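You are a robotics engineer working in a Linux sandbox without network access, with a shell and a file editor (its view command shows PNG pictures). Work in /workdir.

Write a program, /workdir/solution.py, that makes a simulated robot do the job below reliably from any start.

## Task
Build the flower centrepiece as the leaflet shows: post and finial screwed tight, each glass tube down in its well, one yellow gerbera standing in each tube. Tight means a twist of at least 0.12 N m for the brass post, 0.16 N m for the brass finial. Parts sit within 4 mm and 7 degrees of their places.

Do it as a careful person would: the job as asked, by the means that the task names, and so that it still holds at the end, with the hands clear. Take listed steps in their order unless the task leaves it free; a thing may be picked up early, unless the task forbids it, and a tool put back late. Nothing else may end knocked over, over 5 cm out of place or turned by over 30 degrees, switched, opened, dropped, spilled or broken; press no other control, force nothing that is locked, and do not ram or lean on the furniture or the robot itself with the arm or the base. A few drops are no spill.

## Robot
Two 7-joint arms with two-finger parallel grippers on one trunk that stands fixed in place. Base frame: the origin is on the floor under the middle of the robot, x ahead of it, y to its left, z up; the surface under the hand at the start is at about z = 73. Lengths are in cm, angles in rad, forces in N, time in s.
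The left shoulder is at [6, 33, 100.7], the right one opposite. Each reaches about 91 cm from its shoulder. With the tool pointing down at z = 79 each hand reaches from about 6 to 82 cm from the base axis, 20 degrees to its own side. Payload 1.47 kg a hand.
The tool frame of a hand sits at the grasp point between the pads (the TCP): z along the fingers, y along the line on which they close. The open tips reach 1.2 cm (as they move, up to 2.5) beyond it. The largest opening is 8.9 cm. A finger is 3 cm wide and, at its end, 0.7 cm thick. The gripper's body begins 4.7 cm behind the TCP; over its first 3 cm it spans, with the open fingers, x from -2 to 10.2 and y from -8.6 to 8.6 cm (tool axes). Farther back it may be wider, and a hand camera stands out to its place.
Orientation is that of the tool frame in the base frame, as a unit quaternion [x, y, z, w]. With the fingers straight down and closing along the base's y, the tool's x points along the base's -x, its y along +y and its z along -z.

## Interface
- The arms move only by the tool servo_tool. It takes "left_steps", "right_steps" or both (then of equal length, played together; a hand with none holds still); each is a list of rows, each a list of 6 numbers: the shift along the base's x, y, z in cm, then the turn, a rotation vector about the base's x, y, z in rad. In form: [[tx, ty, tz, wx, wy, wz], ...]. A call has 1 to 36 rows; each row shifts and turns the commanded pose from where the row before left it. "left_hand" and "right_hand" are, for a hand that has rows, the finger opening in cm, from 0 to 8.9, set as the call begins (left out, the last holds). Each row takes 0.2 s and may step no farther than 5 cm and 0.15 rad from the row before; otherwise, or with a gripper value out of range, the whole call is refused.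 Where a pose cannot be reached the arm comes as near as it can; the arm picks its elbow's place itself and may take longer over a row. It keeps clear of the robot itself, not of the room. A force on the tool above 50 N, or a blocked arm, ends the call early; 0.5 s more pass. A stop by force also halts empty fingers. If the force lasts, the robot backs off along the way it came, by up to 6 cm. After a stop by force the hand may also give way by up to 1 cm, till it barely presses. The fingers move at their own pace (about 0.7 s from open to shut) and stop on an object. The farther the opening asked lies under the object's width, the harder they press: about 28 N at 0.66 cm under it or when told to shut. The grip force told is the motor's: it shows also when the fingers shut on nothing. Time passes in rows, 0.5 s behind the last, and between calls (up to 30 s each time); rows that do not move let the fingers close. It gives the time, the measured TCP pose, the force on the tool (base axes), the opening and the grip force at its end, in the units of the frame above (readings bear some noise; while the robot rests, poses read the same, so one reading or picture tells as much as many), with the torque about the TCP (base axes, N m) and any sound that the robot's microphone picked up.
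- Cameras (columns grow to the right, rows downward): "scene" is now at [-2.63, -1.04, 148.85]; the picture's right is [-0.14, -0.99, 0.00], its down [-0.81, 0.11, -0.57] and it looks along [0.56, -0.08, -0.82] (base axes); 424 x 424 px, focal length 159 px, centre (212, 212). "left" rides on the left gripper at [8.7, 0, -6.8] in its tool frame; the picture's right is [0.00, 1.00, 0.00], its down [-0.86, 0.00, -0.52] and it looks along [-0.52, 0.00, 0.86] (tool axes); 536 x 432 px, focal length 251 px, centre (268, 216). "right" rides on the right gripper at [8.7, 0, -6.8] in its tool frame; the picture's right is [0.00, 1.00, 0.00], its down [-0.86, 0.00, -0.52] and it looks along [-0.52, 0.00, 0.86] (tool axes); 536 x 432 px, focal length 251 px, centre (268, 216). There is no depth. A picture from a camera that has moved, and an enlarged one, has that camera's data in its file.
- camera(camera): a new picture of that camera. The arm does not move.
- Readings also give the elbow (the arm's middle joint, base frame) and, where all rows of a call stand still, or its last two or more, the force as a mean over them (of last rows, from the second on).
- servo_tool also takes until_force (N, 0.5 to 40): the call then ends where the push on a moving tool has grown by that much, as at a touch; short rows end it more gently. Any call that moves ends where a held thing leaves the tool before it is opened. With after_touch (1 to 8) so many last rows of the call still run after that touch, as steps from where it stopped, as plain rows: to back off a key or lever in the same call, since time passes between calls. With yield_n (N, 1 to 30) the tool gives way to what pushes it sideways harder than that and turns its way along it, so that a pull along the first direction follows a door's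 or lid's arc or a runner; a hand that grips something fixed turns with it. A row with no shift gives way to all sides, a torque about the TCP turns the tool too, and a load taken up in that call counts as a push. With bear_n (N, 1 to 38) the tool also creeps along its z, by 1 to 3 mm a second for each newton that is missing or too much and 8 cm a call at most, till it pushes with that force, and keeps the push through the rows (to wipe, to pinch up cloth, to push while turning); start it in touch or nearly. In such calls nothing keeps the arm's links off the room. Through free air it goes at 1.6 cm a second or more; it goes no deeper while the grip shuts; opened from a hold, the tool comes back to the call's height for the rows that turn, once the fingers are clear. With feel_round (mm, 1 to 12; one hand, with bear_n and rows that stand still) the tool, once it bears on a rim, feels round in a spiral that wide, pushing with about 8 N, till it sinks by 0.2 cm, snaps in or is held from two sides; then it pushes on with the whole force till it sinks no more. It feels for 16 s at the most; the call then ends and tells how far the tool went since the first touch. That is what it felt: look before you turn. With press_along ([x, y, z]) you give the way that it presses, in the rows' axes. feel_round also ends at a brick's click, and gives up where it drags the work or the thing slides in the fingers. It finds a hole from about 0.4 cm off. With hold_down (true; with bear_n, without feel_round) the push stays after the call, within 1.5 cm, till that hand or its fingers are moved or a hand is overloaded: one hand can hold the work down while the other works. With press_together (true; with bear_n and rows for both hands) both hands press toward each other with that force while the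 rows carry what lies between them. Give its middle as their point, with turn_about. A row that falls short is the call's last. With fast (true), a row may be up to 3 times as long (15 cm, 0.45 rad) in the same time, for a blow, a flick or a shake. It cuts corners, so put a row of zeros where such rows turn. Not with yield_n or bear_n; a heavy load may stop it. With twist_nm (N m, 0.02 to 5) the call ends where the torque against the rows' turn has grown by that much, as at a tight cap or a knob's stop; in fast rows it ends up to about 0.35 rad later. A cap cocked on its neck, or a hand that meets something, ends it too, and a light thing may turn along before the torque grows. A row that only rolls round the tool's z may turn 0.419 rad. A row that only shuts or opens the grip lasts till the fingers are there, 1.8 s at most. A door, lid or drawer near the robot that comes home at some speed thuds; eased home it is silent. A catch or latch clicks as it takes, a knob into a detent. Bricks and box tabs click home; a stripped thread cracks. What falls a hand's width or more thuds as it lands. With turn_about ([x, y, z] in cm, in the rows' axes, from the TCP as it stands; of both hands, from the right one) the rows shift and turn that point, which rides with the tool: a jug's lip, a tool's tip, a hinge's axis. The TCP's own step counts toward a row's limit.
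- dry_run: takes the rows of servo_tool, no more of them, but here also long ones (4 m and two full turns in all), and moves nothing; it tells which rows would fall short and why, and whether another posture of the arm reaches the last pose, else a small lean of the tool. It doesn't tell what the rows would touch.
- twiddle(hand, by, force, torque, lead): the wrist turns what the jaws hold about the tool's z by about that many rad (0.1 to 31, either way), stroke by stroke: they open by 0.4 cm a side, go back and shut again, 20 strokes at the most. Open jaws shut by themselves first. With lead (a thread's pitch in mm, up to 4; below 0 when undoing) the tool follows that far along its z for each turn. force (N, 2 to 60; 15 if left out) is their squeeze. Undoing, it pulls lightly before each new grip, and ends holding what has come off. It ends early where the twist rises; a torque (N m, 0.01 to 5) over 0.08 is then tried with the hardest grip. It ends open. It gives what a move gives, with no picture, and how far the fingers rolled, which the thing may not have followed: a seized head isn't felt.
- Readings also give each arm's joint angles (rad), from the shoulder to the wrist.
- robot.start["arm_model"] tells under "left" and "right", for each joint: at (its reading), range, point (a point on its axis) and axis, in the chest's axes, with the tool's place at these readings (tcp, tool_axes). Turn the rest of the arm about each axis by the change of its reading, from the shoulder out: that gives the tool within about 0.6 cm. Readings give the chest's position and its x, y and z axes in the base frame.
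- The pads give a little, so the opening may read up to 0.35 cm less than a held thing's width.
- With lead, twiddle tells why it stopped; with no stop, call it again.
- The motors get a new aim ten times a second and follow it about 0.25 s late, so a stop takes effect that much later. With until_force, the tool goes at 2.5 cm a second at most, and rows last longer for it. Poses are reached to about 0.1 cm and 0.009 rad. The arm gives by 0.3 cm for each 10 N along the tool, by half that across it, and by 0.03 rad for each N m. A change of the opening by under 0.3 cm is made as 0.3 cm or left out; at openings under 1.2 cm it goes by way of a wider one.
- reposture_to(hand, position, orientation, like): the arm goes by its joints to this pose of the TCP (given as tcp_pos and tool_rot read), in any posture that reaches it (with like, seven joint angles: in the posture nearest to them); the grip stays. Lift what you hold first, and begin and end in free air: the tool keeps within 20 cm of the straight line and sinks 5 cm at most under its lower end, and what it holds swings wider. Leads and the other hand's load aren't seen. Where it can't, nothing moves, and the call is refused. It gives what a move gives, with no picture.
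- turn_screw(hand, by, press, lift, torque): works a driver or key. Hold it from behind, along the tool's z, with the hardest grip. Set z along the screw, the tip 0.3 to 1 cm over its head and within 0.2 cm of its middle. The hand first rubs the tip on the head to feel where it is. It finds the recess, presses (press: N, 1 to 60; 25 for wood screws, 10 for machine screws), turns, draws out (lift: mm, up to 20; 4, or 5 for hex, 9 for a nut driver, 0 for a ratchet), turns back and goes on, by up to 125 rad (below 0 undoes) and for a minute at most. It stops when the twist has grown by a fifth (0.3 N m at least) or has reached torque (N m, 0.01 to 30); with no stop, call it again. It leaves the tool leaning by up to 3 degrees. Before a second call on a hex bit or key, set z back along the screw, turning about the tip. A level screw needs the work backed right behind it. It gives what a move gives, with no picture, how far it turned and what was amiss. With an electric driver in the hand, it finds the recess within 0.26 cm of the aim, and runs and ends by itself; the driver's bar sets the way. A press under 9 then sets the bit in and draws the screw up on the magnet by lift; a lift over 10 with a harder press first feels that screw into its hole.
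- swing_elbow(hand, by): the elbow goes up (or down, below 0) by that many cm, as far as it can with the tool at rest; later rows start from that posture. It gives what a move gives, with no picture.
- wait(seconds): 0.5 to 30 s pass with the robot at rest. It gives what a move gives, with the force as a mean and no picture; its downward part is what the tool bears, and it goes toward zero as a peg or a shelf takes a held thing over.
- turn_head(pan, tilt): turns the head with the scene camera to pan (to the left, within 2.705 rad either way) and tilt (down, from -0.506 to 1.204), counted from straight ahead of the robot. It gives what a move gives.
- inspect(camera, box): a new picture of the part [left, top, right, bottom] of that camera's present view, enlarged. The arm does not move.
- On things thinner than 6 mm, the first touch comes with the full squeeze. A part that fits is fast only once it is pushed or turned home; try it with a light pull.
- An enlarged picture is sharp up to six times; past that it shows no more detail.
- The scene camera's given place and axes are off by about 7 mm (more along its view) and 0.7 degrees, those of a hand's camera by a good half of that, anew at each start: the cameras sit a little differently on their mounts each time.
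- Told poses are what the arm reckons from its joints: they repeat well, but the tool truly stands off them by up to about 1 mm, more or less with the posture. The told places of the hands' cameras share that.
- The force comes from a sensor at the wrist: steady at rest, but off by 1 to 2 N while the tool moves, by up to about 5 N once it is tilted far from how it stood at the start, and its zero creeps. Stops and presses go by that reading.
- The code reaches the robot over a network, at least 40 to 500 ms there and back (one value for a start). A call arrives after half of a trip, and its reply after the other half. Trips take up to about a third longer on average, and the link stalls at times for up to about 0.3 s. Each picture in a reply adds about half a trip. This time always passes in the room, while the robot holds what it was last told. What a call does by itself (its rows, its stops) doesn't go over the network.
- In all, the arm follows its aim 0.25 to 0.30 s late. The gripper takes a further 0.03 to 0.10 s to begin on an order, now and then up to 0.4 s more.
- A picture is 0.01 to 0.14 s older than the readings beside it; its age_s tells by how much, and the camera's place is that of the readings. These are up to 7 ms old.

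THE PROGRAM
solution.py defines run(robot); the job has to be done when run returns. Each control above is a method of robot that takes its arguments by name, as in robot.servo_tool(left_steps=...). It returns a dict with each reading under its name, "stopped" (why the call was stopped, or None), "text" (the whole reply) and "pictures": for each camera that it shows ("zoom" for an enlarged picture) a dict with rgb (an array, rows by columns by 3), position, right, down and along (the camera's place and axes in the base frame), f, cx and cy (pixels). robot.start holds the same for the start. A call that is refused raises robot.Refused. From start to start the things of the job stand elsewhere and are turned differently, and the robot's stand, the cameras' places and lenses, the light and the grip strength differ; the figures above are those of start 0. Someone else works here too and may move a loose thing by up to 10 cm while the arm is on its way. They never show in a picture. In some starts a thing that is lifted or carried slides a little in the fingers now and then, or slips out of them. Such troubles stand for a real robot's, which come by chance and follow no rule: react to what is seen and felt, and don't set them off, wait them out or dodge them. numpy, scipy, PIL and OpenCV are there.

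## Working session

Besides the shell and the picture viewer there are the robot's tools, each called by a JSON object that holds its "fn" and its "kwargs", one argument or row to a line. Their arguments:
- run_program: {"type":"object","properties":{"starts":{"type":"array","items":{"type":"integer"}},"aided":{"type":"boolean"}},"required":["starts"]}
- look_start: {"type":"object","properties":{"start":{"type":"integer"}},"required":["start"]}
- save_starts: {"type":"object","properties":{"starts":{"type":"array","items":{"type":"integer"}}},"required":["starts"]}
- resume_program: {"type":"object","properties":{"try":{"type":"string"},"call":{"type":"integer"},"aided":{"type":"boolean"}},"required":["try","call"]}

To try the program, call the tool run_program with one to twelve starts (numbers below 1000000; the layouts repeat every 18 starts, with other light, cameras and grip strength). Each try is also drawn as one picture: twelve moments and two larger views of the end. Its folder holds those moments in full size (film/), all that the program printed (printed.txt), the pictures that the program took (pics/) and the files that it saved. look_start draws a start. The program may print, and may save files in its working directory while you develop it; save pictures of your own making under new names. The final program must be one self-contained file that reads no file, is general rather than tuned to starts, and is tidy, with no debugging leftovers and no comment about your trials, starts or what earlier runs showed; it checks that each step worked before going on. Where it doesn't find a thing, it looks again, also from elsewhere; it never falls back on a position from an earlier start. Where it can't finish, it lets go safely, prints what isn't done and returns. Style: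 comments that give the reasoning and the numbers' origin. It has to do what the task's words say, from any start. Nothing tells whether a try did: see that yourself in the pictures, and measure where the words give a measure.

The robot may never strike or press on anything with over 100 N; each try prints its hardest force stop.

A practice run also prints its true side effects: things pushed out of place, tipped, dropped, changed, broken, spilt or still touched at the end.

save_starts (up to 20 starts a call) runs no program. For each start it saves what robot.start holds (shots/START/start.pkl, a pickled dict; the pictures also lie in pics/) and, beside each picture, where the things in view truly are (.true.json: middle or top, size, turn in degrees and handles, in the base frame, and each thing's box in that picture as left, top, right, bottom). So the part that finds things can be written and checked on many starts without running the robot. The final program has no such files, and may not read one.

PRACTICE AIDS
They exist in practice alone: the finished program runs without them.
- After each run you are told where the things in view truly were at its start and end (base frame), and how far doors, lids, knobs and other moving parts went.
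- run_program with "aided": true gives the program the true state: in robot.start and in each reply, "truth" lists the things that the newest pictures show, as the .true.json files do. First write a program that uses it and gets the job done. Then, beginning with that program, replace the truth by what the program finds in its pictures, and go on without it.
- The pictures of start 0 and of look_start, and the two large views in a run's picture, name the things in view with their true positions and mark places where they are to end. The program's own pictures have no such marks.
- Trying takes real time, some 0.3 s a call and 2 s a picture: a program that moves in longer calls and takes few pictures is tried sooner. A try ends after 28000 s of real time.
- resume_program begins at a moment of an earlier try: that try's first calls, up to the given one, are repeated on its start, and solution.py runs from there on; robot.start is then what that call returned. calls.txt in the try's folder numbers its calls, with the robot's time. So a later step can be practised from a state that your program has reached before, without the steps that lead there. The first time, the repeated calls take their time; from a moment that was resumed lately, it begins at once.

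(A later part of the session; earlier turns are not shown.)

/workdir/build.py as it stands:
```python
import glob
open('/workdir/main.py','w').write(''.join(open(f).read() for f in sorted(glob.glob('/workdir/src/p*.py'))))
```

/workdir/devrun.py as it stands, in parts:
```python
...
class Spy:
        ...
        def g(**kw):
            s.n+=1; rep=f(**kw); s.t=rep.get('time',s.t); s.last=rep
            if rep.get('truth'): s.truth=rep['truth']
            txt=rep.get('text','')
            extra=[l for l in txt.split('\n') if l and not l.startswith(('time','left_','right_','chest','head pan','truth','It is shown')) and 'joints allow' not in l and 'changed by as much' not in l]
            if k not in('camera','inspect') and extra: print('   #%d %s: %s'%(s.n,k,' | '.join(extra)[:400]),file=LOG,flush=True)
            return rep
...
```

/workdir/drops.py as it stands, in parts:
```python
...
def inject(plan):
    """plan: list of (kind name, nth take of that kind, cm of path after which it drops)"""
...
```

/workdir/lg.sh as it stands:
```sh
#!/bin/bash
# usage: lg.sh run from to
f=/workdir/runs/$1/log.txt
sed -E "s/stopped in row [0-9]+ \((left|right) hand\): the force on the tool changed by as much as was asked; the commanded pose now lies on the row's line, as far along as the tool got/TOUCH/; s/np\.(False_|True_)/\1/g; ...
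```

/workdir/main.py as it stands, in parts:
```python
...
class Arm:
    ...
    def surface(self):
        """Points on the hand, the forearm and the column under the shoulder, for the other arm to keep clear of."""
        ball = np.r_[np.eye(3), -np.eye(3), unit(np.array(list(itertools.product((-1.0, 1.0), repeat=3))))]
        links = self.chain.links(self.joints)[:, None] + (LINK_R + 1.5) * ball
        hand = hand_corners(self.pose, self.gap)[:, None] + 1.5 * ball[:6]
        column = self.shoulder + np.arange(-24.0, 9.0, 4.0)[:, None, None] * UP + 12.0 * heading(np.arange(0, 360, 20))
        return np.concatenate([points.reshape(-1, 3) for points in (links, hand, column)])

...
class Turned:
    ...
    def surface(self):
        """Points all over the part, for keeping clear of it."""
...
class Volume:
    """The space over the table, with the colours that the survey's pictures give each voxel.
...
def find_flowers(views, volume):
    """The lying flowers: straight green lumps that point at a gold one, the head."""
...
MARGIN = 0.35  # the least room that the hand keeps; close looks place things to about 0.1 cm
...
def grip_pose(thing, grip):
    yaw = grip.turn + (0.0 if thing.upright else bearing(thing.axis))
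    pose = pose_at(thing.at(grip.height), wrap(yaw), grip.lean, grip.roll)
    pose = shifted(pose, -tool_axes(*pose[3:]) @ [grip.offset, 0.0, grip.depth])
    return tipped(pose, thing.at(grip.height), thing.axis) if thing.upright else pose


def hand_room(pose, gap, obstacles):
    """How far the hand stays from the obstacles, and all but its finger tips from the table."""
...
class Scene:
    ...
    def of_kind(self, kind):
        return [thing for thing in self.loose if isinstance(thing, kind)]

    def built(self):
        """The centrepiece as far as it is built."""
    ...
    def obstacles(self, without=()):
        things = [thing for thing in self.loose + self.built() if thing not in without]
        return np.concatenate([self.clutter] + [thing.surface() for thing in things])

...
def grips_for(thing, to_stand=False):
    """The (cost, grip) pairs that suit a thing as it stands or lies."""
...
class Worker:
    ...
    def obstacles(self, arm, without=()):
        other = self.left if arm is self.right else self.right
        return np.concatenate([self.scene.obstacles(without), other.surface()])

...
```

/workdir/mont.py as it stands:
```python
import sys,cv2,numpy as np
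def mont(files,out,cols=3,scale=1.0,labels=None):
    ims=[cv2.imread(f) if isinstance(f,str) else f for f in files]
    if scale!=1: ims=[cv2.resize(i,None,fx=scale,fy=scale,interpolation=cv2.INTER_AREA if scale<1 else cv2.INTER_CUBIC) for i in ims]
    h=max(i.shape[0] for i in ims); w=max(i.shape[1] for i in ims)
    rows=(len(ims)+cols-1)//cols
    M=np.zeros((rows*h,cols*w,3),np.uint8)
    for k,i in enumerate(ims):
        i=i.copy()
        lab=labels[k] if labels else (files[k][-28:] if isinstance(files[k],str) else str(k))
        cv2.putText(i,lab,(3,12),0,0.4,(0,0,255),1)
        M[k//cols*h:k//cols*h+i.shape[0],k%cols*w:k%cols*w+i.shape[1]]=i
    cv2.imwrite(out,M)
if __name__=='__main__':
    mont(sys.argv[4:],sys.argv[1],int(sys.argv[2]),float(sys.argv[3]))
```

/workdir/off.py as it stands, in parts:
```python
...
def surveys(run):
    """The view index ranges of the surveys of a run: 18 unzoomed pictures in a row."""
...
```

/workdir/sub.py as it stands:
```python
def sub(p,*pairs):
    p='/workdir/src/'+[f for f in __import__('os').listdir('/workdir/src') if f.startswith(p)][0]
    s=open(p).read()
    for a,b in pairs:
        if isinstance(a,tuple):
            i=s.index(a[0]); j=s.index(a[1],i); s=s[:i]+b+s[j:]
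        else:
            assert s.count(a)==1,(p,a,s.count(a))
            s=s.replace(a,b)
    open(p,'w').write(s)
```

```bash
cd /workdir && python3 - <<'E'
from sub import sub
sub('p8',('np.concatenate([thing.surface() for thing in self.scene.built()])','self.scene.obstacles(without=self.scene.loose)'))
E
python3 build.py
cat > t10.py <<'E'
from off import *
import main
get,D,S=surveys(f'027_start5/')
sc=D['scene']; f=sc.of_kind(Flower)[0]; print(f.base,f.axis)
for ts in (True,False):
    t0=time.time(); G=grips_for(f,ts); ob=sc.obstacles([f])
    ok=[(round(c,2),np.round(g,1)) for c,g in G if hand_room(grip_pose(f,g),g.opening,ob)>MARGIN]
    print(len(G),len(ok),sorted(ok,key=lambda x:x[0])[:6],time.time()-t0)
for n in (2,6):
    get,D,S=surveys(f'027_start{n}/'); V=[get(i) for i in range(*S[-1])]
    for f in find_flowers(V,Volume(V,D['table']),D['scene'].foot): print('  F',f.middle,f.axis)
E
python3 t10.py
cat > solution.py <<'E'
import sys; sys.path.insert(0,'/workdir')
import devrun, drops, numpy as np
def run(robot):
    rng=np.random.default_rng(int(robot.start['pictures']['left']['rgb'].astype(int).sum()))
    u=lambda a,b: round(float(rng.uniform(a,b)),1)
    plan=[('flower',1,u(6,45)),('flower',int(rng.integers(4,7)),u(10,70))]
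    print(plan)
    devrun.run(robot,hook=drops.inject(plan),attempts=3)
E
```

```text
[65.273  2.875 73.252] [-0.986 -0.013  0.168]
130 0 [] 0.11037588119506836
270 6 [(np.float64(1.46), array([ 4. ,  2. ,  0. , 44.7,  0. ,  2.6, -1. ])), (np.float64(1.65), array([ 2.5,  2.3,  0. , 44.7,  0. ,  2.6, -1. ])), (np.float64(1.71), array([ 4. ,  2. ,  0. , 59.7,  0. ,  2.6, -1. ])), (np.float64(1.72), array([11. ,  1.6,  0. , -5.3, 45. ,  2.6,  0. ])), (np.float64(1.85), array([  2.5,   2.2, 180. , -29.7,   0. ,   2.6,   1. ])), (np.float64(2.17), array([ 11. ,   1.6, 180. ,   5.3,  45. ,   2.6,   0. ]))] 0.34131884574890137
  F [48.139  5.574 75.854] [-0.252  0.968 -0.002]
  F [65.676  3.722 75.802] [ 0.254 -0.967 -0.006]
  F [58.806  8.348 75.782] [-0.251  0.968 -0.001]
  F [ 57.759 -16.708  84.206] [-0.506 -0.662 -0.554]
  F [48.635 -3.977 83.317] [ 0.872 -0.308 -0.381]
```

{"fn": "run_program", "kwargs": {
  "starts": [2,3,4,5,6,7,11,12],
  "aided": true
}}

```text
start 2: the program ran to its end; ended at 1159 s after 668 calls; force stops 0; side effects: none; picture: runs/028_start2/film.png
truly, at the start (base frame, cm): marble foot middle [59.4, -22.2, 74.5], turned -2.0 degrees; five-ring tube holder middle [63.7, -51.5, 73.8], turned 2.0 degrees; glass flower tube middle [45.3, -21.0, 78.0], turned -86.0 degrees; glass flower tube middle [51.5, -50.4, 78.0], turned -110.0 degrees; glass flower tube middle [72.2, -39.6, 78.0], turned -71.0 degrees; glass flower tube middle [44.7, -54.2, 78.0], turned -43.0 degrees; glass flower tube middle [51.1, -56.3, 78.0], turned 137.0 degrees; yellow silk gerbera middle [44.4, -1.7, 75.9], turned -60.0 degrees; yellow silk gerbera middle [48.2, 5.4, 75.9], turned 120.0 degrees; yellow silk gerbera middle [55.1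, 1.0, 75.9], turned -60.0 degrees; yellow silk gerbera middle [58.9, 8.2, 75.9], turned 120.0 degrees; yellow silk gerbera middle [65.7, 3.8, 75.9], turned -60.0 degrees; brass post middle [34.1, -37.1, 74.1], turned 137.0 degrees; brass finial middle [49.9, -44.3, 74.4], turned 60.0 degrees; wooden tube stand middle [54.0, -37.8, 73.8], turned -90.0 degrees; wooden flower rest middle [54.3, 3.9, 74.6], turned -75.0 degrees
truly, at the end (base frame, cm): marble foot middle [59.4, -22.2, 74.5], turned -2.0 degrees; five-ring tube holder middle [60.0, -22.2, 81.1], turned -3.0 degrees; glass flower tube middle [61.5, -16.6, 79.0], turned -57.0 degrees; glass flower tube middle [54.3, -25.5, 79.0], turned -155.0 degrees; glass flower tube middle [54.7, -18.4, 79.0], turned -71.0 degrees; glass flower tube middle [65.4, -22.5, 79.0], turned -44.0 degrees; glass flower tube middle [61.0, -27.9, 79.0], turned 107.0 degrees; yellow silk gerbera middle [43.9, -1.9, 75.9], turned -56.0 degrees; yellow silk gerbera middle [47.7, 5.8, 75.9], turned 118.0 degrees; yellow silk gerbera middle [46.4, 3.5, 75.8], turned -63.0 degrees; yellow silk gerbera middle [58.4, 8.1, 75.9], turned 117.0 degrees; yellow silk gerbera middle [65.3, 3.7, 75.9], turned -56.0 degrees; brass post middle [59.4, -22.2, 78.9], turned 108.0 degrees; brass finial middle [59.4, -22.2, 83.3], turned -47.0 degrees; brake button middle [41.5, 46.0, 74.2], turned -90.0 degrees; spinner crank middle [42.5, 36.9, 74.4], turned -90.0 degrees
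[('flower', 1, 10.5), ('flower', 4, 29.0)]
Setback: the flower slipped out of the fingers.
Setback: the left hand did not get to its goal (stopped in row 2 (left hand): the force on the tool changed by as much as was asked; the commanded pose now lies on the row's line, as far along as the tool got).
Setback: the left hand did not get to its goal (stopped in row 2 (left hand): the force on the tool changed by as much as was asked; the commanded pose now lies on the row's line, as far along as the tool got).
Not done: flower 1, flower 2, flower 3, flower 4, flower 5, last look.
calls 666 pictures 119 time 1158 cpu 82

start 3: the program ran to its end; ended at 1495 s after 854 calls; force stops 0; side effects: none; picture: runs/028_start3/film.png
truly, at the start (base frame, cm): marble foot middle [50.3, -12.3, 74.5], turned 1.0 degrees; five-ring tube holder middle [58.5, -41.3, 73.8], turned 111.0 degrees; glass flower tube middle [33.6, -18.9, 78.0], turned 64.0 degrees; glass flower tube middle [64.0, -20.4, 78.0], turned 2.0 degrees; glass flower tube middle [32.8, -11.6, 78.0], turned 35.0 degrees; glass flower tube middle [43.4, -48.0, 78.0], turned 150.0 degrees; glass flower tube middle [66.5, -13.7, 78.0], turned 97.0 degrees; yellow silk gerbera middle [35.6, 10.6, 75.9], turned -80.0 degrees; yellow silk gerbera middle [41.6, 16.0, 75.9], turned 100.0 degrees; yellow silk gerbera middle [46.5, 9.6, 75.9], turned -80.0 degrees; yellow silk gerbera middle [52.5, 15.0, 75.9], turned 100.0 degrees; yellow silk gerbera middle [57.5, 8.6, 75.9], turned -80.0 degrees; brass post middle [37.7, -3.9, 74.1], turned -50.0 degrees; brass finial middle [38.6, -35.0, 74.4], turned 39.0 degrees; wooden flower rest middle [46.8, 12.5, 74.6], turned -95.0 degrees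; wooden tube stand middle [49.0, -27.8, 73.8], turned -90.0 degrees
truly, at the end (base frame, cm): marble foot middle [50.2, -12.4, 74.5], turned 0.0 degrees; five-ring tube holder middle [49.7, -12.0, 81.1], turned 145.0 degrees; glass flower tube middle [45.3, -15.9, 79.0], turned 65.0 degrees; glass flower tube middle [56.2, -12.3, 79.0], turned 2.0 degrees; glass flower tube middle [45.3, -8.9, 79.0], turned 36.0 degrees; glass flower tube middle [52.1, -18.0, 79.0], turned 119.0 degrees; glass flower tube middle [52.0, -6.6, 79.0], turned 127.0 degrees; yellow silk gerbera middle [56.7, -12.1, 82.6], turned -60.0 degrees; yellow silk gerbera middle [44.8, -8.8, 82.5], turned -36.0 degrees; yellow silk gerbera middle [52.3, -18.5, 82.6], turned -35.0 degrees; yellow silk gerbera middle [51.5, -6.5, 82.5], turned -36.0 degrees; yellow silk gerbera middle [44.9, -16.3, 82.6], turned -112.0 degrees; brass post middle [50.2, -12.4, 78.9], turned 1.0 degrees; brass finial middle [50.2, -12.4, 83.3], turned 6.0 degrees; crank knob middle [37.5, 37.0, 74.7], turned -90.0 degrees; spinner crank middle [37.5, 46.9, 74.4], turned -90.0 degrees
[('flower', 1, 10.0), ('flower', 4, 24.7)]
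Setback: the flower slipped out of the fingers.
Setback: the flower slipped out of the fingers.
The centrepiece is built.
calls 852 pictures 142 time 1495 cpu 78

start 4: the program ran to its end; ended at 1707 s after 894 calls; force stops 0; side effects: none; picture: runs/028_start4/film.png
truly, at the start (base frame, cm): marble foot middle [48.4, -12.7, 74.5], turned -7.0 degrees; five-ring tube holder middle [53.0, -47.0, 73.8], turned 177.0 degrees; glass flower tube middle [34.5, -41.2, 78.0], turned 87.0 degrees; glass flower tube middle [35.3, -5.3, 78.0], turned -81.0 degrees; glass flower tube middle [33.9, -19.8, 78.0], turned -137.0 degrees; glass flower tube middle [69.9, -46.3, 78.0], turned 21.0 degrees; glass flower tube middle [61.3, -8.3, 78.0], turned 72.0 degrees; yellow silk gerbera middle [34.4, 10.0, 75.9], turned -70.0 degrees; yellow silk gerbera middle [39.4, 16.4, 75.9], turned 110.0 degrees; yellow silk gerbera middle [45.3, 10.9, 75.9], turned -70.0 degrees; yellow silk gerbera middle [50.4, 17.2, 75.9], turned 110.0 degrees; yellow silk gerbera middle [56.3, 11.7, 75.9], turned -70.0 degrees; brass post middle [42.0, -43.6, 74.1], turned 98.0 degrees; brass finial middle [35.9, -34.7, 74.4], turned 145.0 degrees; wooden flower rest middle [45.1, 13.8, 74.6], turned -86.0 degrees; wooden tube stand middle [49.0, -27.8, 73.8], turned -90.0 degrees
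truly, at the end (base frame, cm): marble foot middle [48.3, -12.8, 74.5], turned -7.0 degrees; five-ring tube holder middle [47.8, -13.1, 81.1], turned -150.0 degrees; glass flower tube middle [49.5, -18.7, 79.0], turned 86.0 degrees; glass flower tube middle [43.8, -8.8, 79.0], turned -81.0 degrees; glass flower tube middle [43.1, -15.8, 79.0], turned -137.0 degrees; glass flower tube middle [54.2, -13.4, 79.0], turned 21.0 degrees; glass flower tube middle [50.7, -7.4, 79.0], turned 103.0 degrees; yellow silk gerbera middle [54.8, -13.3, 82.6], turned -61.0 degrees; yellow silk gerbera middle [43.4, -8.4, 82.6], turned -40.0 degrees; yellow silk gerbera middle [42.7, -16.1, 82.5], turned 77.0 degrees; yellow silk gerbera middle [50.4, -6.9, 82.6], turned -46.0 degrees; yellow silk gerbera middle [49.7, -19.1, 82.5], turned -40.0 degrees; brass post middle [48.3, -12.8, 78.9], turned -12.0 degrees; brass finial middle [48.3, -12.8, 83.3], turned 51.0 degrees; crank knob middle [37.5, 37.0, 74.7], turned -90.0 degrees; spinner crank middle [37.5, 46.9, 74.4], turned -90.0 degrees
[('flower', 1, 43.4), ('flower', 5, 13.9)]
Setback: the flower slipped out of the fingers.
Setback: the flower slipped out of the fingers.
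The centrepiece is built.
calls 892 pictures 148 time 1707 cpu 102

start 5: the program ran to its end; ended at 1745 s after 952 calls; force stops 0; side effects: posy rest was pushed out of place; posy flower is still touched; picture: runs/028_start5/film.png
truly, at the start (base frame, cm): marble foot middle [54.7, -6.8, 74.5], turned -95.0 degrees; five-ring tube holder middle [63.0, -36.9, 73.8], turned 80.0 degrees; glass flower tube middle [35.4, -39.4, 78.0], turned -115.0 degrees; glass flower tube middle [69.1, -12.6, 78.0], turned 140.0 degrees; glass flower tube middle [49.5, -30.8, 78.0], turned 22.0 degrees; glass flower tube middle [71.6, -19.1, 78.0], turned -109.0 degrees; glass flower tube middle [69.6, 1.9, 78.0], turned 82.0 degrees; yellow silk gerbera middle [44.1, 17.1, 75.9], turned -74.0 degrees; yellow silk gerbera middle [49.5, 23.1, 75.9], turned 106.0 degrees; yellow silk gerbera middle [55.1, 17.2, 75.9], turned -74.0 degrees; yellow silk gerbera middle [60.5, 23.2, 75.9], turned 106.0 degrees; yellow silk gerbera middle [66.1, 17.2, 75.9], turned -74.0 degrees; brass post middle [41.2, -32.4, 74.1], turned -38.0 degrees; brass finial middle [43.4, -41.7, 74.4], turned 56.0 degrees; wooden tube stand middle [54.0, -22.8, 73.8], turned -90.0 degrees; wooden flower rest middle [55.0, 20.1, 74.6], turned -90.0 degrees
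truly, at the end (base frame, cm): marble foot middle [54.7, -6.7, 74.5], turned -96.0 degrees; five-ring tube holder middle [55.1, -6.3, 81.1], turned 48.0 degrees; glass flower tube middle [60.2, -9.1, 79.0], turned -115.0 degrees; glass flower tube middle [58.7, -2.3, 79.0], turned 140.0 degrees; glass flower tube middle [54.2, -12.7, 79.0], turned 22.0 degrees; glass flower tube middle [48.8, -8.0, 79.0], turned -109.0 degrees; glass flower tube middle [51.7, -1.5, 79.0], turned 82.0 degrees; yellow silk gerbera middle [54.1, -13.2, 82.6], turned -35.0 degrees; yellow silk gerbera middle [48.3, -8.2, 82.6], turned -37.0 degrees; yellow silk gerbera middle [60.7, -9.2, 82.6], turned -65.0 degrees; yellow silk gerbera middle [51.6, -1.4, 103.7], turned -55.0 degrees; yellow silk gerbera middle [59.0, -1.8, 82.6], turned -46.0 degrees; brass finial middle [54.7, -6.7, 83.3], turned 24.0 degrees; wooden flower rest middle [53.3, 12.1, 74.6], turned -89.0 degrees; wooden tube stand middle [54.0, -22.8, 73.8], turned -90.0 degrees; centrepiece leaflet middle [86.7, -8.9, 86.3], turned -87.0 degrees
[('flower', 1, 11.9), ('flower', 6, 31.1)]
Setback: the flower slipped out of the fingers.
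Setback: the flower is not where it was.
Setback: the flower slipped out of the fingers.
Setback: the stem is not to be seen under the left hand.
Setback: it found no way there; nothing moved.
Not done: flower 5, last look.
calls 950 pictures 165 time 1744 cpu 95

start 6: the program ran to its end; ended at 1804 s after 1003 calls; force stops 0; side effects: none; picture: runs/028_start6/film.png
truly, at the start (base frame, cm): marble foot middle [50.4, -9.0, 74.5], turned -8.0 degrees; five-ring tube holder middle [64.6, -36.6, 73.8], turned 166.0 degrees; glass flower tube middle [51.0, -34.3, 78.0], turned -80.0 degrees; glass flower tube middle [33.8, -39.0, 78.0], turned -178.0 degrees; glass flower tube middle [34.1, -0.8, 78.0], turned 141.0 degrees; glass flower tube middle [31.8, -28.7, 78.0], turned -107.0 degrees; glass flower tube middle [37.0, -16.3, 78.0], turned 123.0 degrees; yellow silk gerbera middle [35.3, 16.0, 75.9], turned -68.0 degrees; yellow silk gerbera middle [40.1, 22.6, 75.9], turned 112.0 degrees; yellow silk gerbera middle [46.2, 17.3, 75.9], turned -68.0 degrees; yellow silk gerbera middle [51.0, 23.9, 75.9], turned 112.0 degrees; yellow silk gerbera middle [57.2, 18.6, 75.9], turned -68.0 degrees; brass post middle [40.9, -44.6, 74.1], turned 119.0 degrees; brass finial middle [39.2, -35.9, 74.4], turned -91.0 degrees; wooden flower rest middle [45.9, 20.3, 74.6], turned -83.0 degrees; wooden tube stand middle [49.0, -22.8, 73.8], turned -90.0 degrees
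truly, at the end (base frame, cm): marble foot middle [50.3, -9.0, 74.5], turned -8.0 degrees; five-ring tube holder middle [49.9, -8.5, 81.1], turned 136.0 degrees; glass flower tube middle [45.0, -11.7, 79.0], turned -80.0 degrees; glass flower tube middle [56.3, -9.8, 79.0], turned -178.0 degrees; glass flower tube middle [46.0, -4.7, 79.0], turned 141.0 degrees; glass flower tube middle [51.4, -14.9, 79.0], turned -107.0 degrees; glass flower tube middle [53.0, -3.6, 79.0], turned 138.0 degrees; yellow silk gerbera middle [51.4, -15.4, 82.5], turned 22.0 degrees; yellow silk gerbera middle [45.7, -4.2, 82.6], turned -40.0 degrees; yellow silk gerbera middle [53.3, -3.1, 82.6], turned 85.0 degrees; yellow silk gerbera middle [44.6, -11.9, 82.5], turned -42.0 degrees; yellow silk gerbera middle [56.4, -9.4, 82.5], turned -91.0 degrees; brass post middle [50.3, -9.0, 78.9], turned -141.0 degrees; brass finial middle [50.3, -9.0, 83.3], turned -171.0 degrees; crank knob middle [37.5, 42.0, 74.7], turned -90.0 degrees; spinner crank middle [37.5, 51.9, 74.4], turned -90.0 degrees
[('flower', 1, 40.3), ('flower', 4, 45.0)]
Setback: the stem does not go into its tube.
Setback: the flower slipped out of the fingers.
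Setback: the stem is not to be seen under the left hand.
The centrepiece is built.
calls 1001 pictures 168 time 1804 cpu 118

start 7: the program ran to its end; ended at 1620 s after 974 calls; force stops 0; side effects: none; picture: runs/028_start7/film.png
truly, at the start (base frame, cm): marble foot middle [55.7, -22.4, 74.5], turned 7.0 degrees; five-ring tube holder middle [68.9, -53.8, 73.8], turned -3.0 degrees; glass flower tube middle [38.9, -19.8, 78.0], turned -11.0 degrees; glass flower tube middle [42.3, -54.7, 78.0], turned -106.0 degrees; glass flower tube middle [57.7, -43.1, 78.5], turned -75.0 degrees; glass flower tube middle [40.2, -30.5, 78.0], turned 16.0 degrees; glass flower tube middle [69.3, -30.0, 78.0], turned 41.0 degrees; yellow silk gerbera middle [46.8, 1.8, 75.9], turned -81.0 degrees; yellow silk gerbera middle [53.0, 7.0, 75.9], turned 99.0 degrees; yellow silk gerbera middle [57.7, 0.4, 75.9], turned -81.0 degrees; yellow silk gerbera middle [63.9, 5.7, 75.9], turned 99.0 degrees; yellow silk gerbera middle [68.6, -0.9, 75.9], turned -81.0 degrees; brass post middle [52.8, -54.0, 74.1], turned -165.0 degrees; brass finial middle [35.9, -43.2, 74.4], turned -30.0 degrees; wooden flower rest middle [58.1, 3.4, 74.6], turned -97.0 degrees; wooden tube stand middle [54.7, -40.7, 73.8], turned -95.0 degrees
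truly, at the end (base frame, cm): marble foot middle [55.7, -22.5, 74.5], turned 7.0 degrees; five-ring tube holder middle [56.3, -22.4, 81.1], turned 7.0 degrees; glass flower tube middle [56.8, -16.5, 79.0], turned -11.0 degrees; glass flower tube middle [58.2, -27.9, 79.0], turned -135.0 degrees; glass flower tube middle [51.3, -26.5, 79.0], turned -75.0 degrees; glass flower tube middle [50.4, -19.5, 79.0], turned 16.0 degrees; glass flower tube middle [61.6, -21.7, 79.0], turned 41.0 degrees; yellow silk gerbera middle [62.2, -21.6, 82.6], turned -40.0 degrees; yellow silk gerbera middle [50.3, 7.6, 75.9], turned 83.0 degrees; yellow silk gerbera middle [52.0, 7.0, 76.3], turned -160.0 degrees; yellow silk gerbera middle [54.6, 7.2, 76.4], turned 168.0 degrees; yellow silk gerbera middle [58.5, -28.5, 82.6], turned -47.0 degrees; brass post middle [55.7, -22.5, 78.9], turned 156.0 degrees; brass finial middle [55.7, -22.5, 83.3], turned -62.0 degrees; brake button middle [41.5, 46.0, 74.2], turned -90.0 degrees; spinner crank middle [42.5, 36.9, 74.4], turned -90.0 degrees
[('flower', 1, 11.4), ('flower', 4, 11.3)]
Setback: the post is not where it was.
Setback: the flower slipped out of the fingers.
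Setback: the left hand did not get to its goal (stopped in row 2 (left hand): the force on the tool changed by as much as was asked; the commanded pose now lies on the row's line, as far along as the tool got).
Setback: the flower slipped out of the fingers.
Setback: no loose flower is to be seen.
Not done: flower 3, flower 4, flower 5, last look.
calls 972 pictures 180 time 1620 cpu 140

start 11: the program ran to its end; ended at 1598 s after 838 calls; force stops 0; side effects: posy flower on the floor; picture: runs/028_start11/film.png
truly, at the start (base frame, cm): marble foot middle [58.5, -13.7, 74.5], turned 2.0 degrees; five-ring tube holder middle [76.5, -49.7, 73.8], turned -120.0 degrees; glass flower tube middle [76.4, -6.2, 78.0], turned 24.0 degrees; glass flower tube middle [63.7, -34.4, 78.0], turned -64.0 degrees; glass flower tube middle [44.0, -7.9, 78.0], turned -145.0 degrees; glass flower tube middle [58.1, -34.9, 78.0], turned 120.0 degrees; glass flower tube middle [70.6, -17.2, 78.0], turned 20.0 degrees; yellow silk gerbera middle [49.1, 10.8, 75.9], turned -80.0 degrees; yellow silk gerbera middle [55.2, 16.2, 75.9], turned 100.0 degrees; yellow silk gerbera middle [60.1, 9.7, 75.9], turned -80.0 degrees; yellow silk gerbera middle [66.1, 15.1, 75.9], turned 100.0 degrees; yellow silk gerbera middle [71.0, 8.6, 75.9], turned -80.0 degrees; brass post middle [46.1, -36.5, 74.1], turned -68.0 degrees; brass finial middle [42.8, -45.5, 74.4], turned -36.0 degrees; wooden tube stand middle [59.0, -27.8, 73.8], turned -90.0 degrees; wooden flower rest middle [60.4, 12.7, 74.6], turned -96.0 degrees
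truly, at the end (base frame, cm): marble foot middle [58.5, -13.7, 74.5], turned 2.0 degrees; five-ring tube holder middle [58.1, -14.0, 81.1], turned -142.0 degrees; glass flower tube middle [53.6, -10.3, 79.0], turned 22.0 degrees; glass flower tube middle [60.5, -19.3, 79.0], turned -94.0 degrees; glass flower tube middle [60.2, -7.9, 79.0], turned -115.0 degrees; glass flower tube middle [53.8, -17.3, 79.0], turned 120.0 degrees; glass flower tube middle [64.6, -13.5, 79.0], turned 18.0 degrees; yellow silk gerbera middle [35.8, 48.7, 7.7], turned -80.0 degrees; yellow silk gerbera middle [54.7, 16.2, 75.9], turned 96.0 degrees; yellow silk gerbera middle [65.2, -13.5, 82.6], turned -149.0 degrees; yellow silk gerbera middle [65.2, 14.9, 76.4], turned -104.0 degrees; yellow silk gerbera middle [60.0, -19.6, 82.5], turned -32.0 degrees; brass post middle [58.5, -13.7, 78.9], turned 171.0 degrees; brass finial middle [58.5, -13.7, 83.3], turned -70.0 degrees; crank knob middle [47.5, 37.0, 74.7], turned -90.0 degrees; spinner crank middle [47.5, 46.9, 74.4], turned -90.0 degrees
[('flower', 1, 22.4), ('flower', 4, 60.0)]
Setback: the flower slipped out of the fingers.
Setback: the left hand did not get to its goal (it fell short).
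Setback: the flower slipped out of the fingers.
Setback: it found no way there; nothing moved.
Not done: flower 3, flower 4, flower 5, last look.
calls 836 pictures 148 time 1597 cpu 101

start 12: the program ran to its end; ended at 1760 s after 982 calls; force stops 0; side effects: none; picture: runs/028_start12/film.png
truly, at the start (base frame, cm): marble foot middle [61.6, -17.4, 74.5], turned -94.0 degrees; five-ring tube holder middle [66.9, -48.9, 73.8], turned -118.0 degrees; glass flower tube middle [40.9, -11.0, 78.0], turned -55.0 degrees; glass flower tube middle [48.4, -19.3, 78.0], turned -168.0 degrees; glass flower tube middle [41.7, -21.2, 78.0], turned -75.0 degrees; glass flower tube middle [45.4, -48.7, 78.0], turned -45.0 degrees; glass flower tube middle [40.6, -15.9, 78.0], turned -60.0 degrees; yellow silk gerbera middle [42.2, 1.3, 75.9], turned -63.0 degrees; yellow silk gerbera middle [46.4, 8.2, 75.9], turned 117.0 degrees; yellow silk gerbera middle [53.0, 3.5, 75.9], turned -63.0 degrees; yellow silk gerbera middle [57.2, 10.5, 75.9], turned 117.0 degrees; yellow silk gerbera middle [63.8, 5.8, 75.9], turned -63.0 degrees; brass post middle [44.4, -41.0, 74.1], turned -159.0 degrees; brass finial middle [33.2, -33.4, 74.4], turned -36.0 degrees; wooden flower rest middle [52.4, 6.4, 74.6], turned -78.0 degrees; spacer tube middle [28.0, -90.0, 75.7], turned -180.0 degrees
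truly, at the end (base frame, cm): marble foot middle [61.5, -17.5, 74.5], turned -94.0 degrees; five-ring tube holder middle [61.4, -18.1, 81.1], turned -94.0 degrees; glass flower tube middle [61.0, -23.5, 79.0], turned -55.0 degrees; glass flower tube middle [65.4, -13.0, 79.0], turned -153.0 degrees; glass flower tube middle [58.4, -12.4, 79.0], turned -46.0 degrees; glass flower tube middle [67.0, -19.8, 79.0], turned -44.0 degrees; glass flower tube middle [55.7, -18.9, 79.0], turned -119.0 degrees; yellow silk gerbera middle [65.6, -12.4, 82.6], turned -40.0 degrees; yellow silk gerbera middle [58.0, -11.9, 82.6], turned -35.0 degrees; yellow silk gerbera middle [67.3, -20.1, 82.5], turned -148.0 degrees; yellow silk gerbera middle [55.1, -19.0, 82.6], turned 71.0 degrees; yellow silk gerbera middle [60.9, -24.0, 82.6], turned -61.0 degrees; brass finial middle [61.5, -17.5, 83.3], turned -70.0 degrees; crank knob middle [42.5, 32.0, 74.7], turned -90.0 degrees; spinner crank middle [42.5, 41.9, 74.4], turned -90.0 degrees; brake button middle [41.5, 51.0, 74.2], turned -90.0 degrees
[('flower', 1, 32.8), ('flower', 5, 26.4)]
Setback: the flower slipped out of the fingers.
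Setback: the left hand did not get to its goal (stopped in row 3 (left hand): the force on the tool changed by as much as was asked; the commanded pose now lies on the row's line, as far along as the tool got).
Setback: the flower is not where it was.
Setback: the flower slipped out of the fingers.
The centrepiece is built.
calls 980 pictures 181 time 1760 cpu 91
```

```bash
cd /workdir && for s in 2 5; do echo == $s; W=200 ./lg.sh 028_start$s | sed -n '/DROP/,$p' | grep -v -E " (foot|head|STEP|END) " | cut -c1-210 | head -48; done
```

```text
== 2
#503 v77 DROP flower [ 48.1 -3.1 92.8 -75.4 -9. 0. ] 
 #504 servo_tool: heard: thud
#506 v77 PRINT Setback: the flower slipped out of the fingers. 
#570 v95 survey [('flower', ([65.3, 3.6, 75.9]), False), ('flower', ([43.9, -2. , 75.8]), False), ('flower', ([58.4, 8.2, 75.9]), False)] 
#576 v97 see flower [41.3 5.82 75.82] [ 0.32 -0.95 -0. ] [0.94 0.85] TRUE [43.9, -1.9, 75.9] yaw -56.0 tilt 90 z [73.0, 78.7]
#576 v97 grip flower [ 11.9 1.6 0. -18.05 12. 2.6 0. ] 
#580 v98 see flower [41.31 5.81 75.82] [ 0.32 -0.95 0.01] [0.9 0.83] TRUE [43.9, -1.9, 75.9] yaw -56.0 tilt 90 z [73.0, 78.7]
#582 v98 PRINT Setback: the left hand did not get to its goal (TOUCH). 
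#646 v116 survey [('flower', ([65.3, 3.6, 75.8]), False), ('flower', ([43.9, -2. , 75.8]), False), ('flower', ([58.4, 8.3, 75.8]), False)] 
#652 v118 see flower [41.27 5.85 75.77] [ 0.32 -0.95 0. ] [0.92 0.85] TRUE [43.9, -1.9, 75.9] yaw -56.0 tilt 90 z [73.0, 78.7]
#652 v118 grip flower [ 11.9 1.6 0. -17.77 0. 2.6 0. ] 
#656 v119 see flower [41.27 5.86 75.77] [ 0.32 -0.95 0.01] [0.9 0.79] TRUE [43.9, -1.9, 75.9] yaw -56.0 tilt 90 z [73.0, 78.7]
#658 v119 PRINT Setback: the left hand did not get to its goal (TOUCH). 
#666 v119 PRINT Not done: flower 1, flower 2, flower 3, flower 4, flower 5, last look. 
END fin r0.0 z83.3 y-45 t0; pos r0.0 z78.9 y110 t0; hol r0.6 z81.1 y-1 t0; tub r6.0 z79.0 y-55 t0; tub r6.1 z79.0 y-153 t0; tub r6.0 z79.0 y-69 t0; tub r6.0 z79.0 y-42 t0; tub r5.9 z79.0 y109 t0; foo 
== 5
#509 v78 DROP flower [ 57.1 12.9 94.4 -89.4 -8.8 0. ] 
 #510 servo_tool: heard: thud
#512 v78 PRINT Setback: the flower slipped out of the fingers. 
#576 v96 survey [('flower', ([57.1, 19.1, 75.8]), False), ('flower', ([49.5, 23.2, 75.9]), False), ('flower', ([60.5, 23.3, 75.8]), False), ('flower', ([66.1, 17.1, 75.8]), False), ('flower', ([44.1, 
#582 v98 see flower [57.05 27.37 75.81] [ 0.01 -1. 0. ] [0.98 0.83] TRUE [57.1, 19.2, 75.9] yaw -77.0 tilt 90 z [73.0, 78.7]
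#582 v98 grip flower [ 11.9 1.6 0. -17.99 0. 2.6 0. ] 
#586 v99 see flower [57.07 27.34 75.86] [ 0.01 -1. 0.01] [0.9 0.83] TRUE [57.1, 19.2, 75.9] yaw -77.0 tilt 90 z [73.0, 78.7]
#592 v99 gripped 0.59 [-0.01 0.04 -0.03] [0. 1. 0.3] 
#592 v99 way out [ 1. -1.7 5. ] 
#598 v100 stem [ 0.12 0.05 -0.01] [[0.96 0.85]] est [60.09 -9.12 94.82] TRUE [60.1, -9.2, 94.7] yaw -65.0 tilt 0 z [86.5, 102.9]
#604 v100 plant None [ 0.04 -0.03 0.08] [ 59.4 -7.7 86.7 -65. 72.1 0. ] [0. 0.4 1.4] est [60.2 -9.17 82.75] TRUE [60.2, -9.2, 82.6] yaw -65.0 tilt 0 z [74.4, 90.8]
#617 v103 see flower [43.99 25.24 75.82] [ 0.01 -1. -0. ] [0.94 0.9 ] TRUE [44.1, 17.1, 75.9] yaw -74.0 tilt 90 z [73.0, 78.7]
#617 v103 grip flower [ 11.9 1.6 0. -18.14 0. 2.6 0. ] 
#622 v104 see flower [44.03 25.21 75.88] [ 0.01 -1. 0.02] [0.9 0.79] TRUE [44.1, 17.1, 75.9] yaw -74.0 tilt 90 z [73.0, 78.7]
#627 v104 gripped 0.59 [ 0.01 -0. -0.05] [0. 0.6 0.5] 
#627 v104 way out [-8. 0. 2.] 
#634 v105 stem [ 0.2 0.26 -0.03] [[0.98 0.83]] est [ 54.01 -12.58 100.9 ] TRUE [54.2, -12.7, 100.8] yaw -35.0 tilt 2 z [92.5, 109.0]
#640 v105 plant None [0.05 0.08 0.18] [ 52.5 -11.6 86.7 -35. 72.1 0. ] [-0.2 0.7 2.7] est [ 54.05 -12.52 82.81] TRUE [54.0, -12.5, 82.6] yaw -36.0 tilt 0 z [74.4, 90.8]
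#653 v108 see flower [64.22 25.52 75.81] [ 0.09 -1. 0. ] [0.62 0.08] TRUE [64.3, 17.2, 75.9] yaw -41.0 tilt 90 z [73.0, 78.7]
#653 v108 grip flower [12.1 1.6 0. -8.77 0. 2.6 0. ] 
#658 v109 see flower [62.66 25.14 75.83] [ 0.2 -0.98 0. ] [0.92 0.76] TRUE [64.3, 17.2, 75.9] yaw -41.0 tilt 90 z [73.0, 78.7]
#665 v109 gripped 0.59 [ 0.03 0.03 -0. ] [-0.1 0.6 0.4] 
#665 v109 way out [-0. -8. 0.5] 
 #667 servo_tool: left hand out of reach, approached as far as the arm can: row 7 (row 7: the arm is stretched; short by 3.8 cm and 0.0 rad)
#674 v110 stem [ 0.15 -0.05 -0.01] [[0.96 0.85]] est [ 58.71 -2.16 100.97] TRUE [58.7, -2.1, 100.9] yaw -46.0 tilt 0 z [92.7, 109.1]
#678 v110 plant None [ 0.02 -0.03 0.2 ] [ 57.6 -1.1 86.5 -45. 81.3 0. ] [0.1 0.4 0.5] est [58.72 -2.22 82.75] TRUE [58.7, -2.2, 82.6] yaw -46.0 tilt 0 z [74.4, 90.8]
#691 v113 see flower [47.87 15.2 75.84] [0.07 1. 0. ] [0.9 0.83] TRUE [48.0, 22.5, 74.6] yaw 82.0 tilt 80 z [70.5, 78.8]
#691 v113 grip flower [ 11.9 1.6 0. -17.89 0. 2.6 0. ] 
#696 v114 see flower [47.85 15.14 75.81] [ 0.05 1. -0.07] [0.17 0.19] TRUE [48.0, 22.5, 74.6] yaw 82.0 tilt 80 z [70.5, 78.8]
#696 v114 PRINT Setback: the flower is not where it was. 
#760 v132 survey [('flower', ([48. , 22.7, 74.6]), False), ('flower', ([59. , 22.7, 74.7]), False)] 
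#767 v134 see flower [46.92 14.62 73.23] [0.13 0.98 0.17] [0.98 0.83] TRUE [48.0, 22.5, 74.6] yaw 82.0 tilt 80 z [70.5, 78.8]
#767 v134 grip flower [11.9 1.6 0. -8.28 0. 2.6 0. ] 
#772 v135 see flower [46.97 14.64 73.38] [0.13 0.98 0.15] [0.85 0.75] TRUE [48.0, 22.5, 74.6] yaw 82.0 tilt 80 z [70.5, 78.8]
#779 v135 gripped 0.59 [-0.03 -0.01 0.02] [-0.1 0.1 0.4] 
#785 v136 stem [ 0.05 -0.12 0.01] [[0.96 0.83]] est [ 48.78 -7.89 100.98] TRUE [48.7, -7.8, 100.8] yaw -36.0 tilt 1 z [92.6, 109.0]
#791 v136 plant TOUCH [ 0.1 -0.03 0.22] [ 47.6 -7.1 86.7 -35. 72.1 0. ] [0. 0.5 0.8] est [48.91 -7.92 82.85] TRUE [48.9, -7.9, 82.6] yaw -37.0 tilt 0 z [74.4, 90.8]
#804 v139 see flower [57.9 14.66 73.28] [0.13 0.98 0.17] [0.96 0.85] TRUE [59.0, 22.5, 74.6] yaw 82.0 tilt 80 z [70.5, 78.8]
#804 v139 grip flower [11.9 1.6 0. -8.3 0. 2.6 0. ] 
#809 v140 see flower [57.94 14.7 73.36] [0.13 0.98 0.17] [0.88 0.77] TRUE [59.0, 22.5, 74.6] yaw 82.0 tilt 80 z [70.5, 78.8]
#816 v140 gripped 0.59 [0.02 0.01 0.05] [0. 0.2 0.3] 
#818 v140 DROP flower [ 58.6 23.9 105.3 68.9 -0.4 0. ] 
 #819 servo_tool: heard: thud
#821 v140 PRINT Setback: the flower slipped out of the fingers. 
#885 v158 survey [('flower', ([54.4, 8.9, 75.9]), False)] 
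#892 v160 see flower [52.79 0.83 75.89] [ 0.2 0.98 -0. ] [1. 0.85] TRUE [54.4, 8.7, 75.8] yaw 84.0 tilt 90 z [73.0, 78.7]
#896 v160 lay open left [(([51., 25., 75.]), 100), (([55., 26., 75.]), 102), (([60., 26., 75.]), 102), (([46., 25., 75.]), 99), (([49., 28., 75.]), 104), (([42., 25., 75.]), 97), (([53., 29., 75.]), 1
#900 v161 see flower [52.8 0.82 75.89] [ 0.2 0.98 -0. ] [0.98 0.88] TRUE [54.4, 8.7, 75.8] yaw 84.0 tilt 90 z [73.0, 78.7]
```

```bash
cd /workdir; ls; wc -l src/*.py main.py; cat solution.py; cat devsol.py
```

```text
__pycache__
build.py
c0.npy
cal
devlib.py
devrun.py
devsol.py
drops.py
dump.py
f1.txt
f2.txt
fake.py
kin.py
lg.sh
main.py
meas.py
mkscene.py
mont.py
off.py
pics
rect.py
runs
scenes
shots
showshots.py
sm.sh
solution.py
src
start0
sub.py
sv.py
t1.py
t10.py
t11.py
t2.py
t3.py
t4.py
t5.py
t6.py
t7.py
t8.py
t9.py
view
   164 src/p0_head.py
   193 src/p1_arm.py
   175 src/p2_view.py
    97 src/p3_fit.py
   216 src/p4_things.py
   260 src/p5_find.py
   260 src/p6_scene.py
   395 src/p7_worker.py
   335 src/p8_job.py
  2095 main.py
  4190 total
import sys; sys.path.insert(0,'/workdir')
import devrun, drops, numpy as np
def run(robot):
    rng=np.random.default_rng(int(robot.start['pictures']['left']['rgb'].astype(int).sum()))
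    u=lambda a,b: round(float(rng.uniform(a,b)),1)
    plan=[('flower',1,u(6,45)),('flower',int(rng.integers(4,7)),u(10,70))]
    print(plan)
    devrun.run(robot,hook=drops.inject(plan),attempts=3)
import sys; sys.path.insert(0,'/workdir')
import devrun
def run(robot): devrun.run(robot, attempts=3)
```

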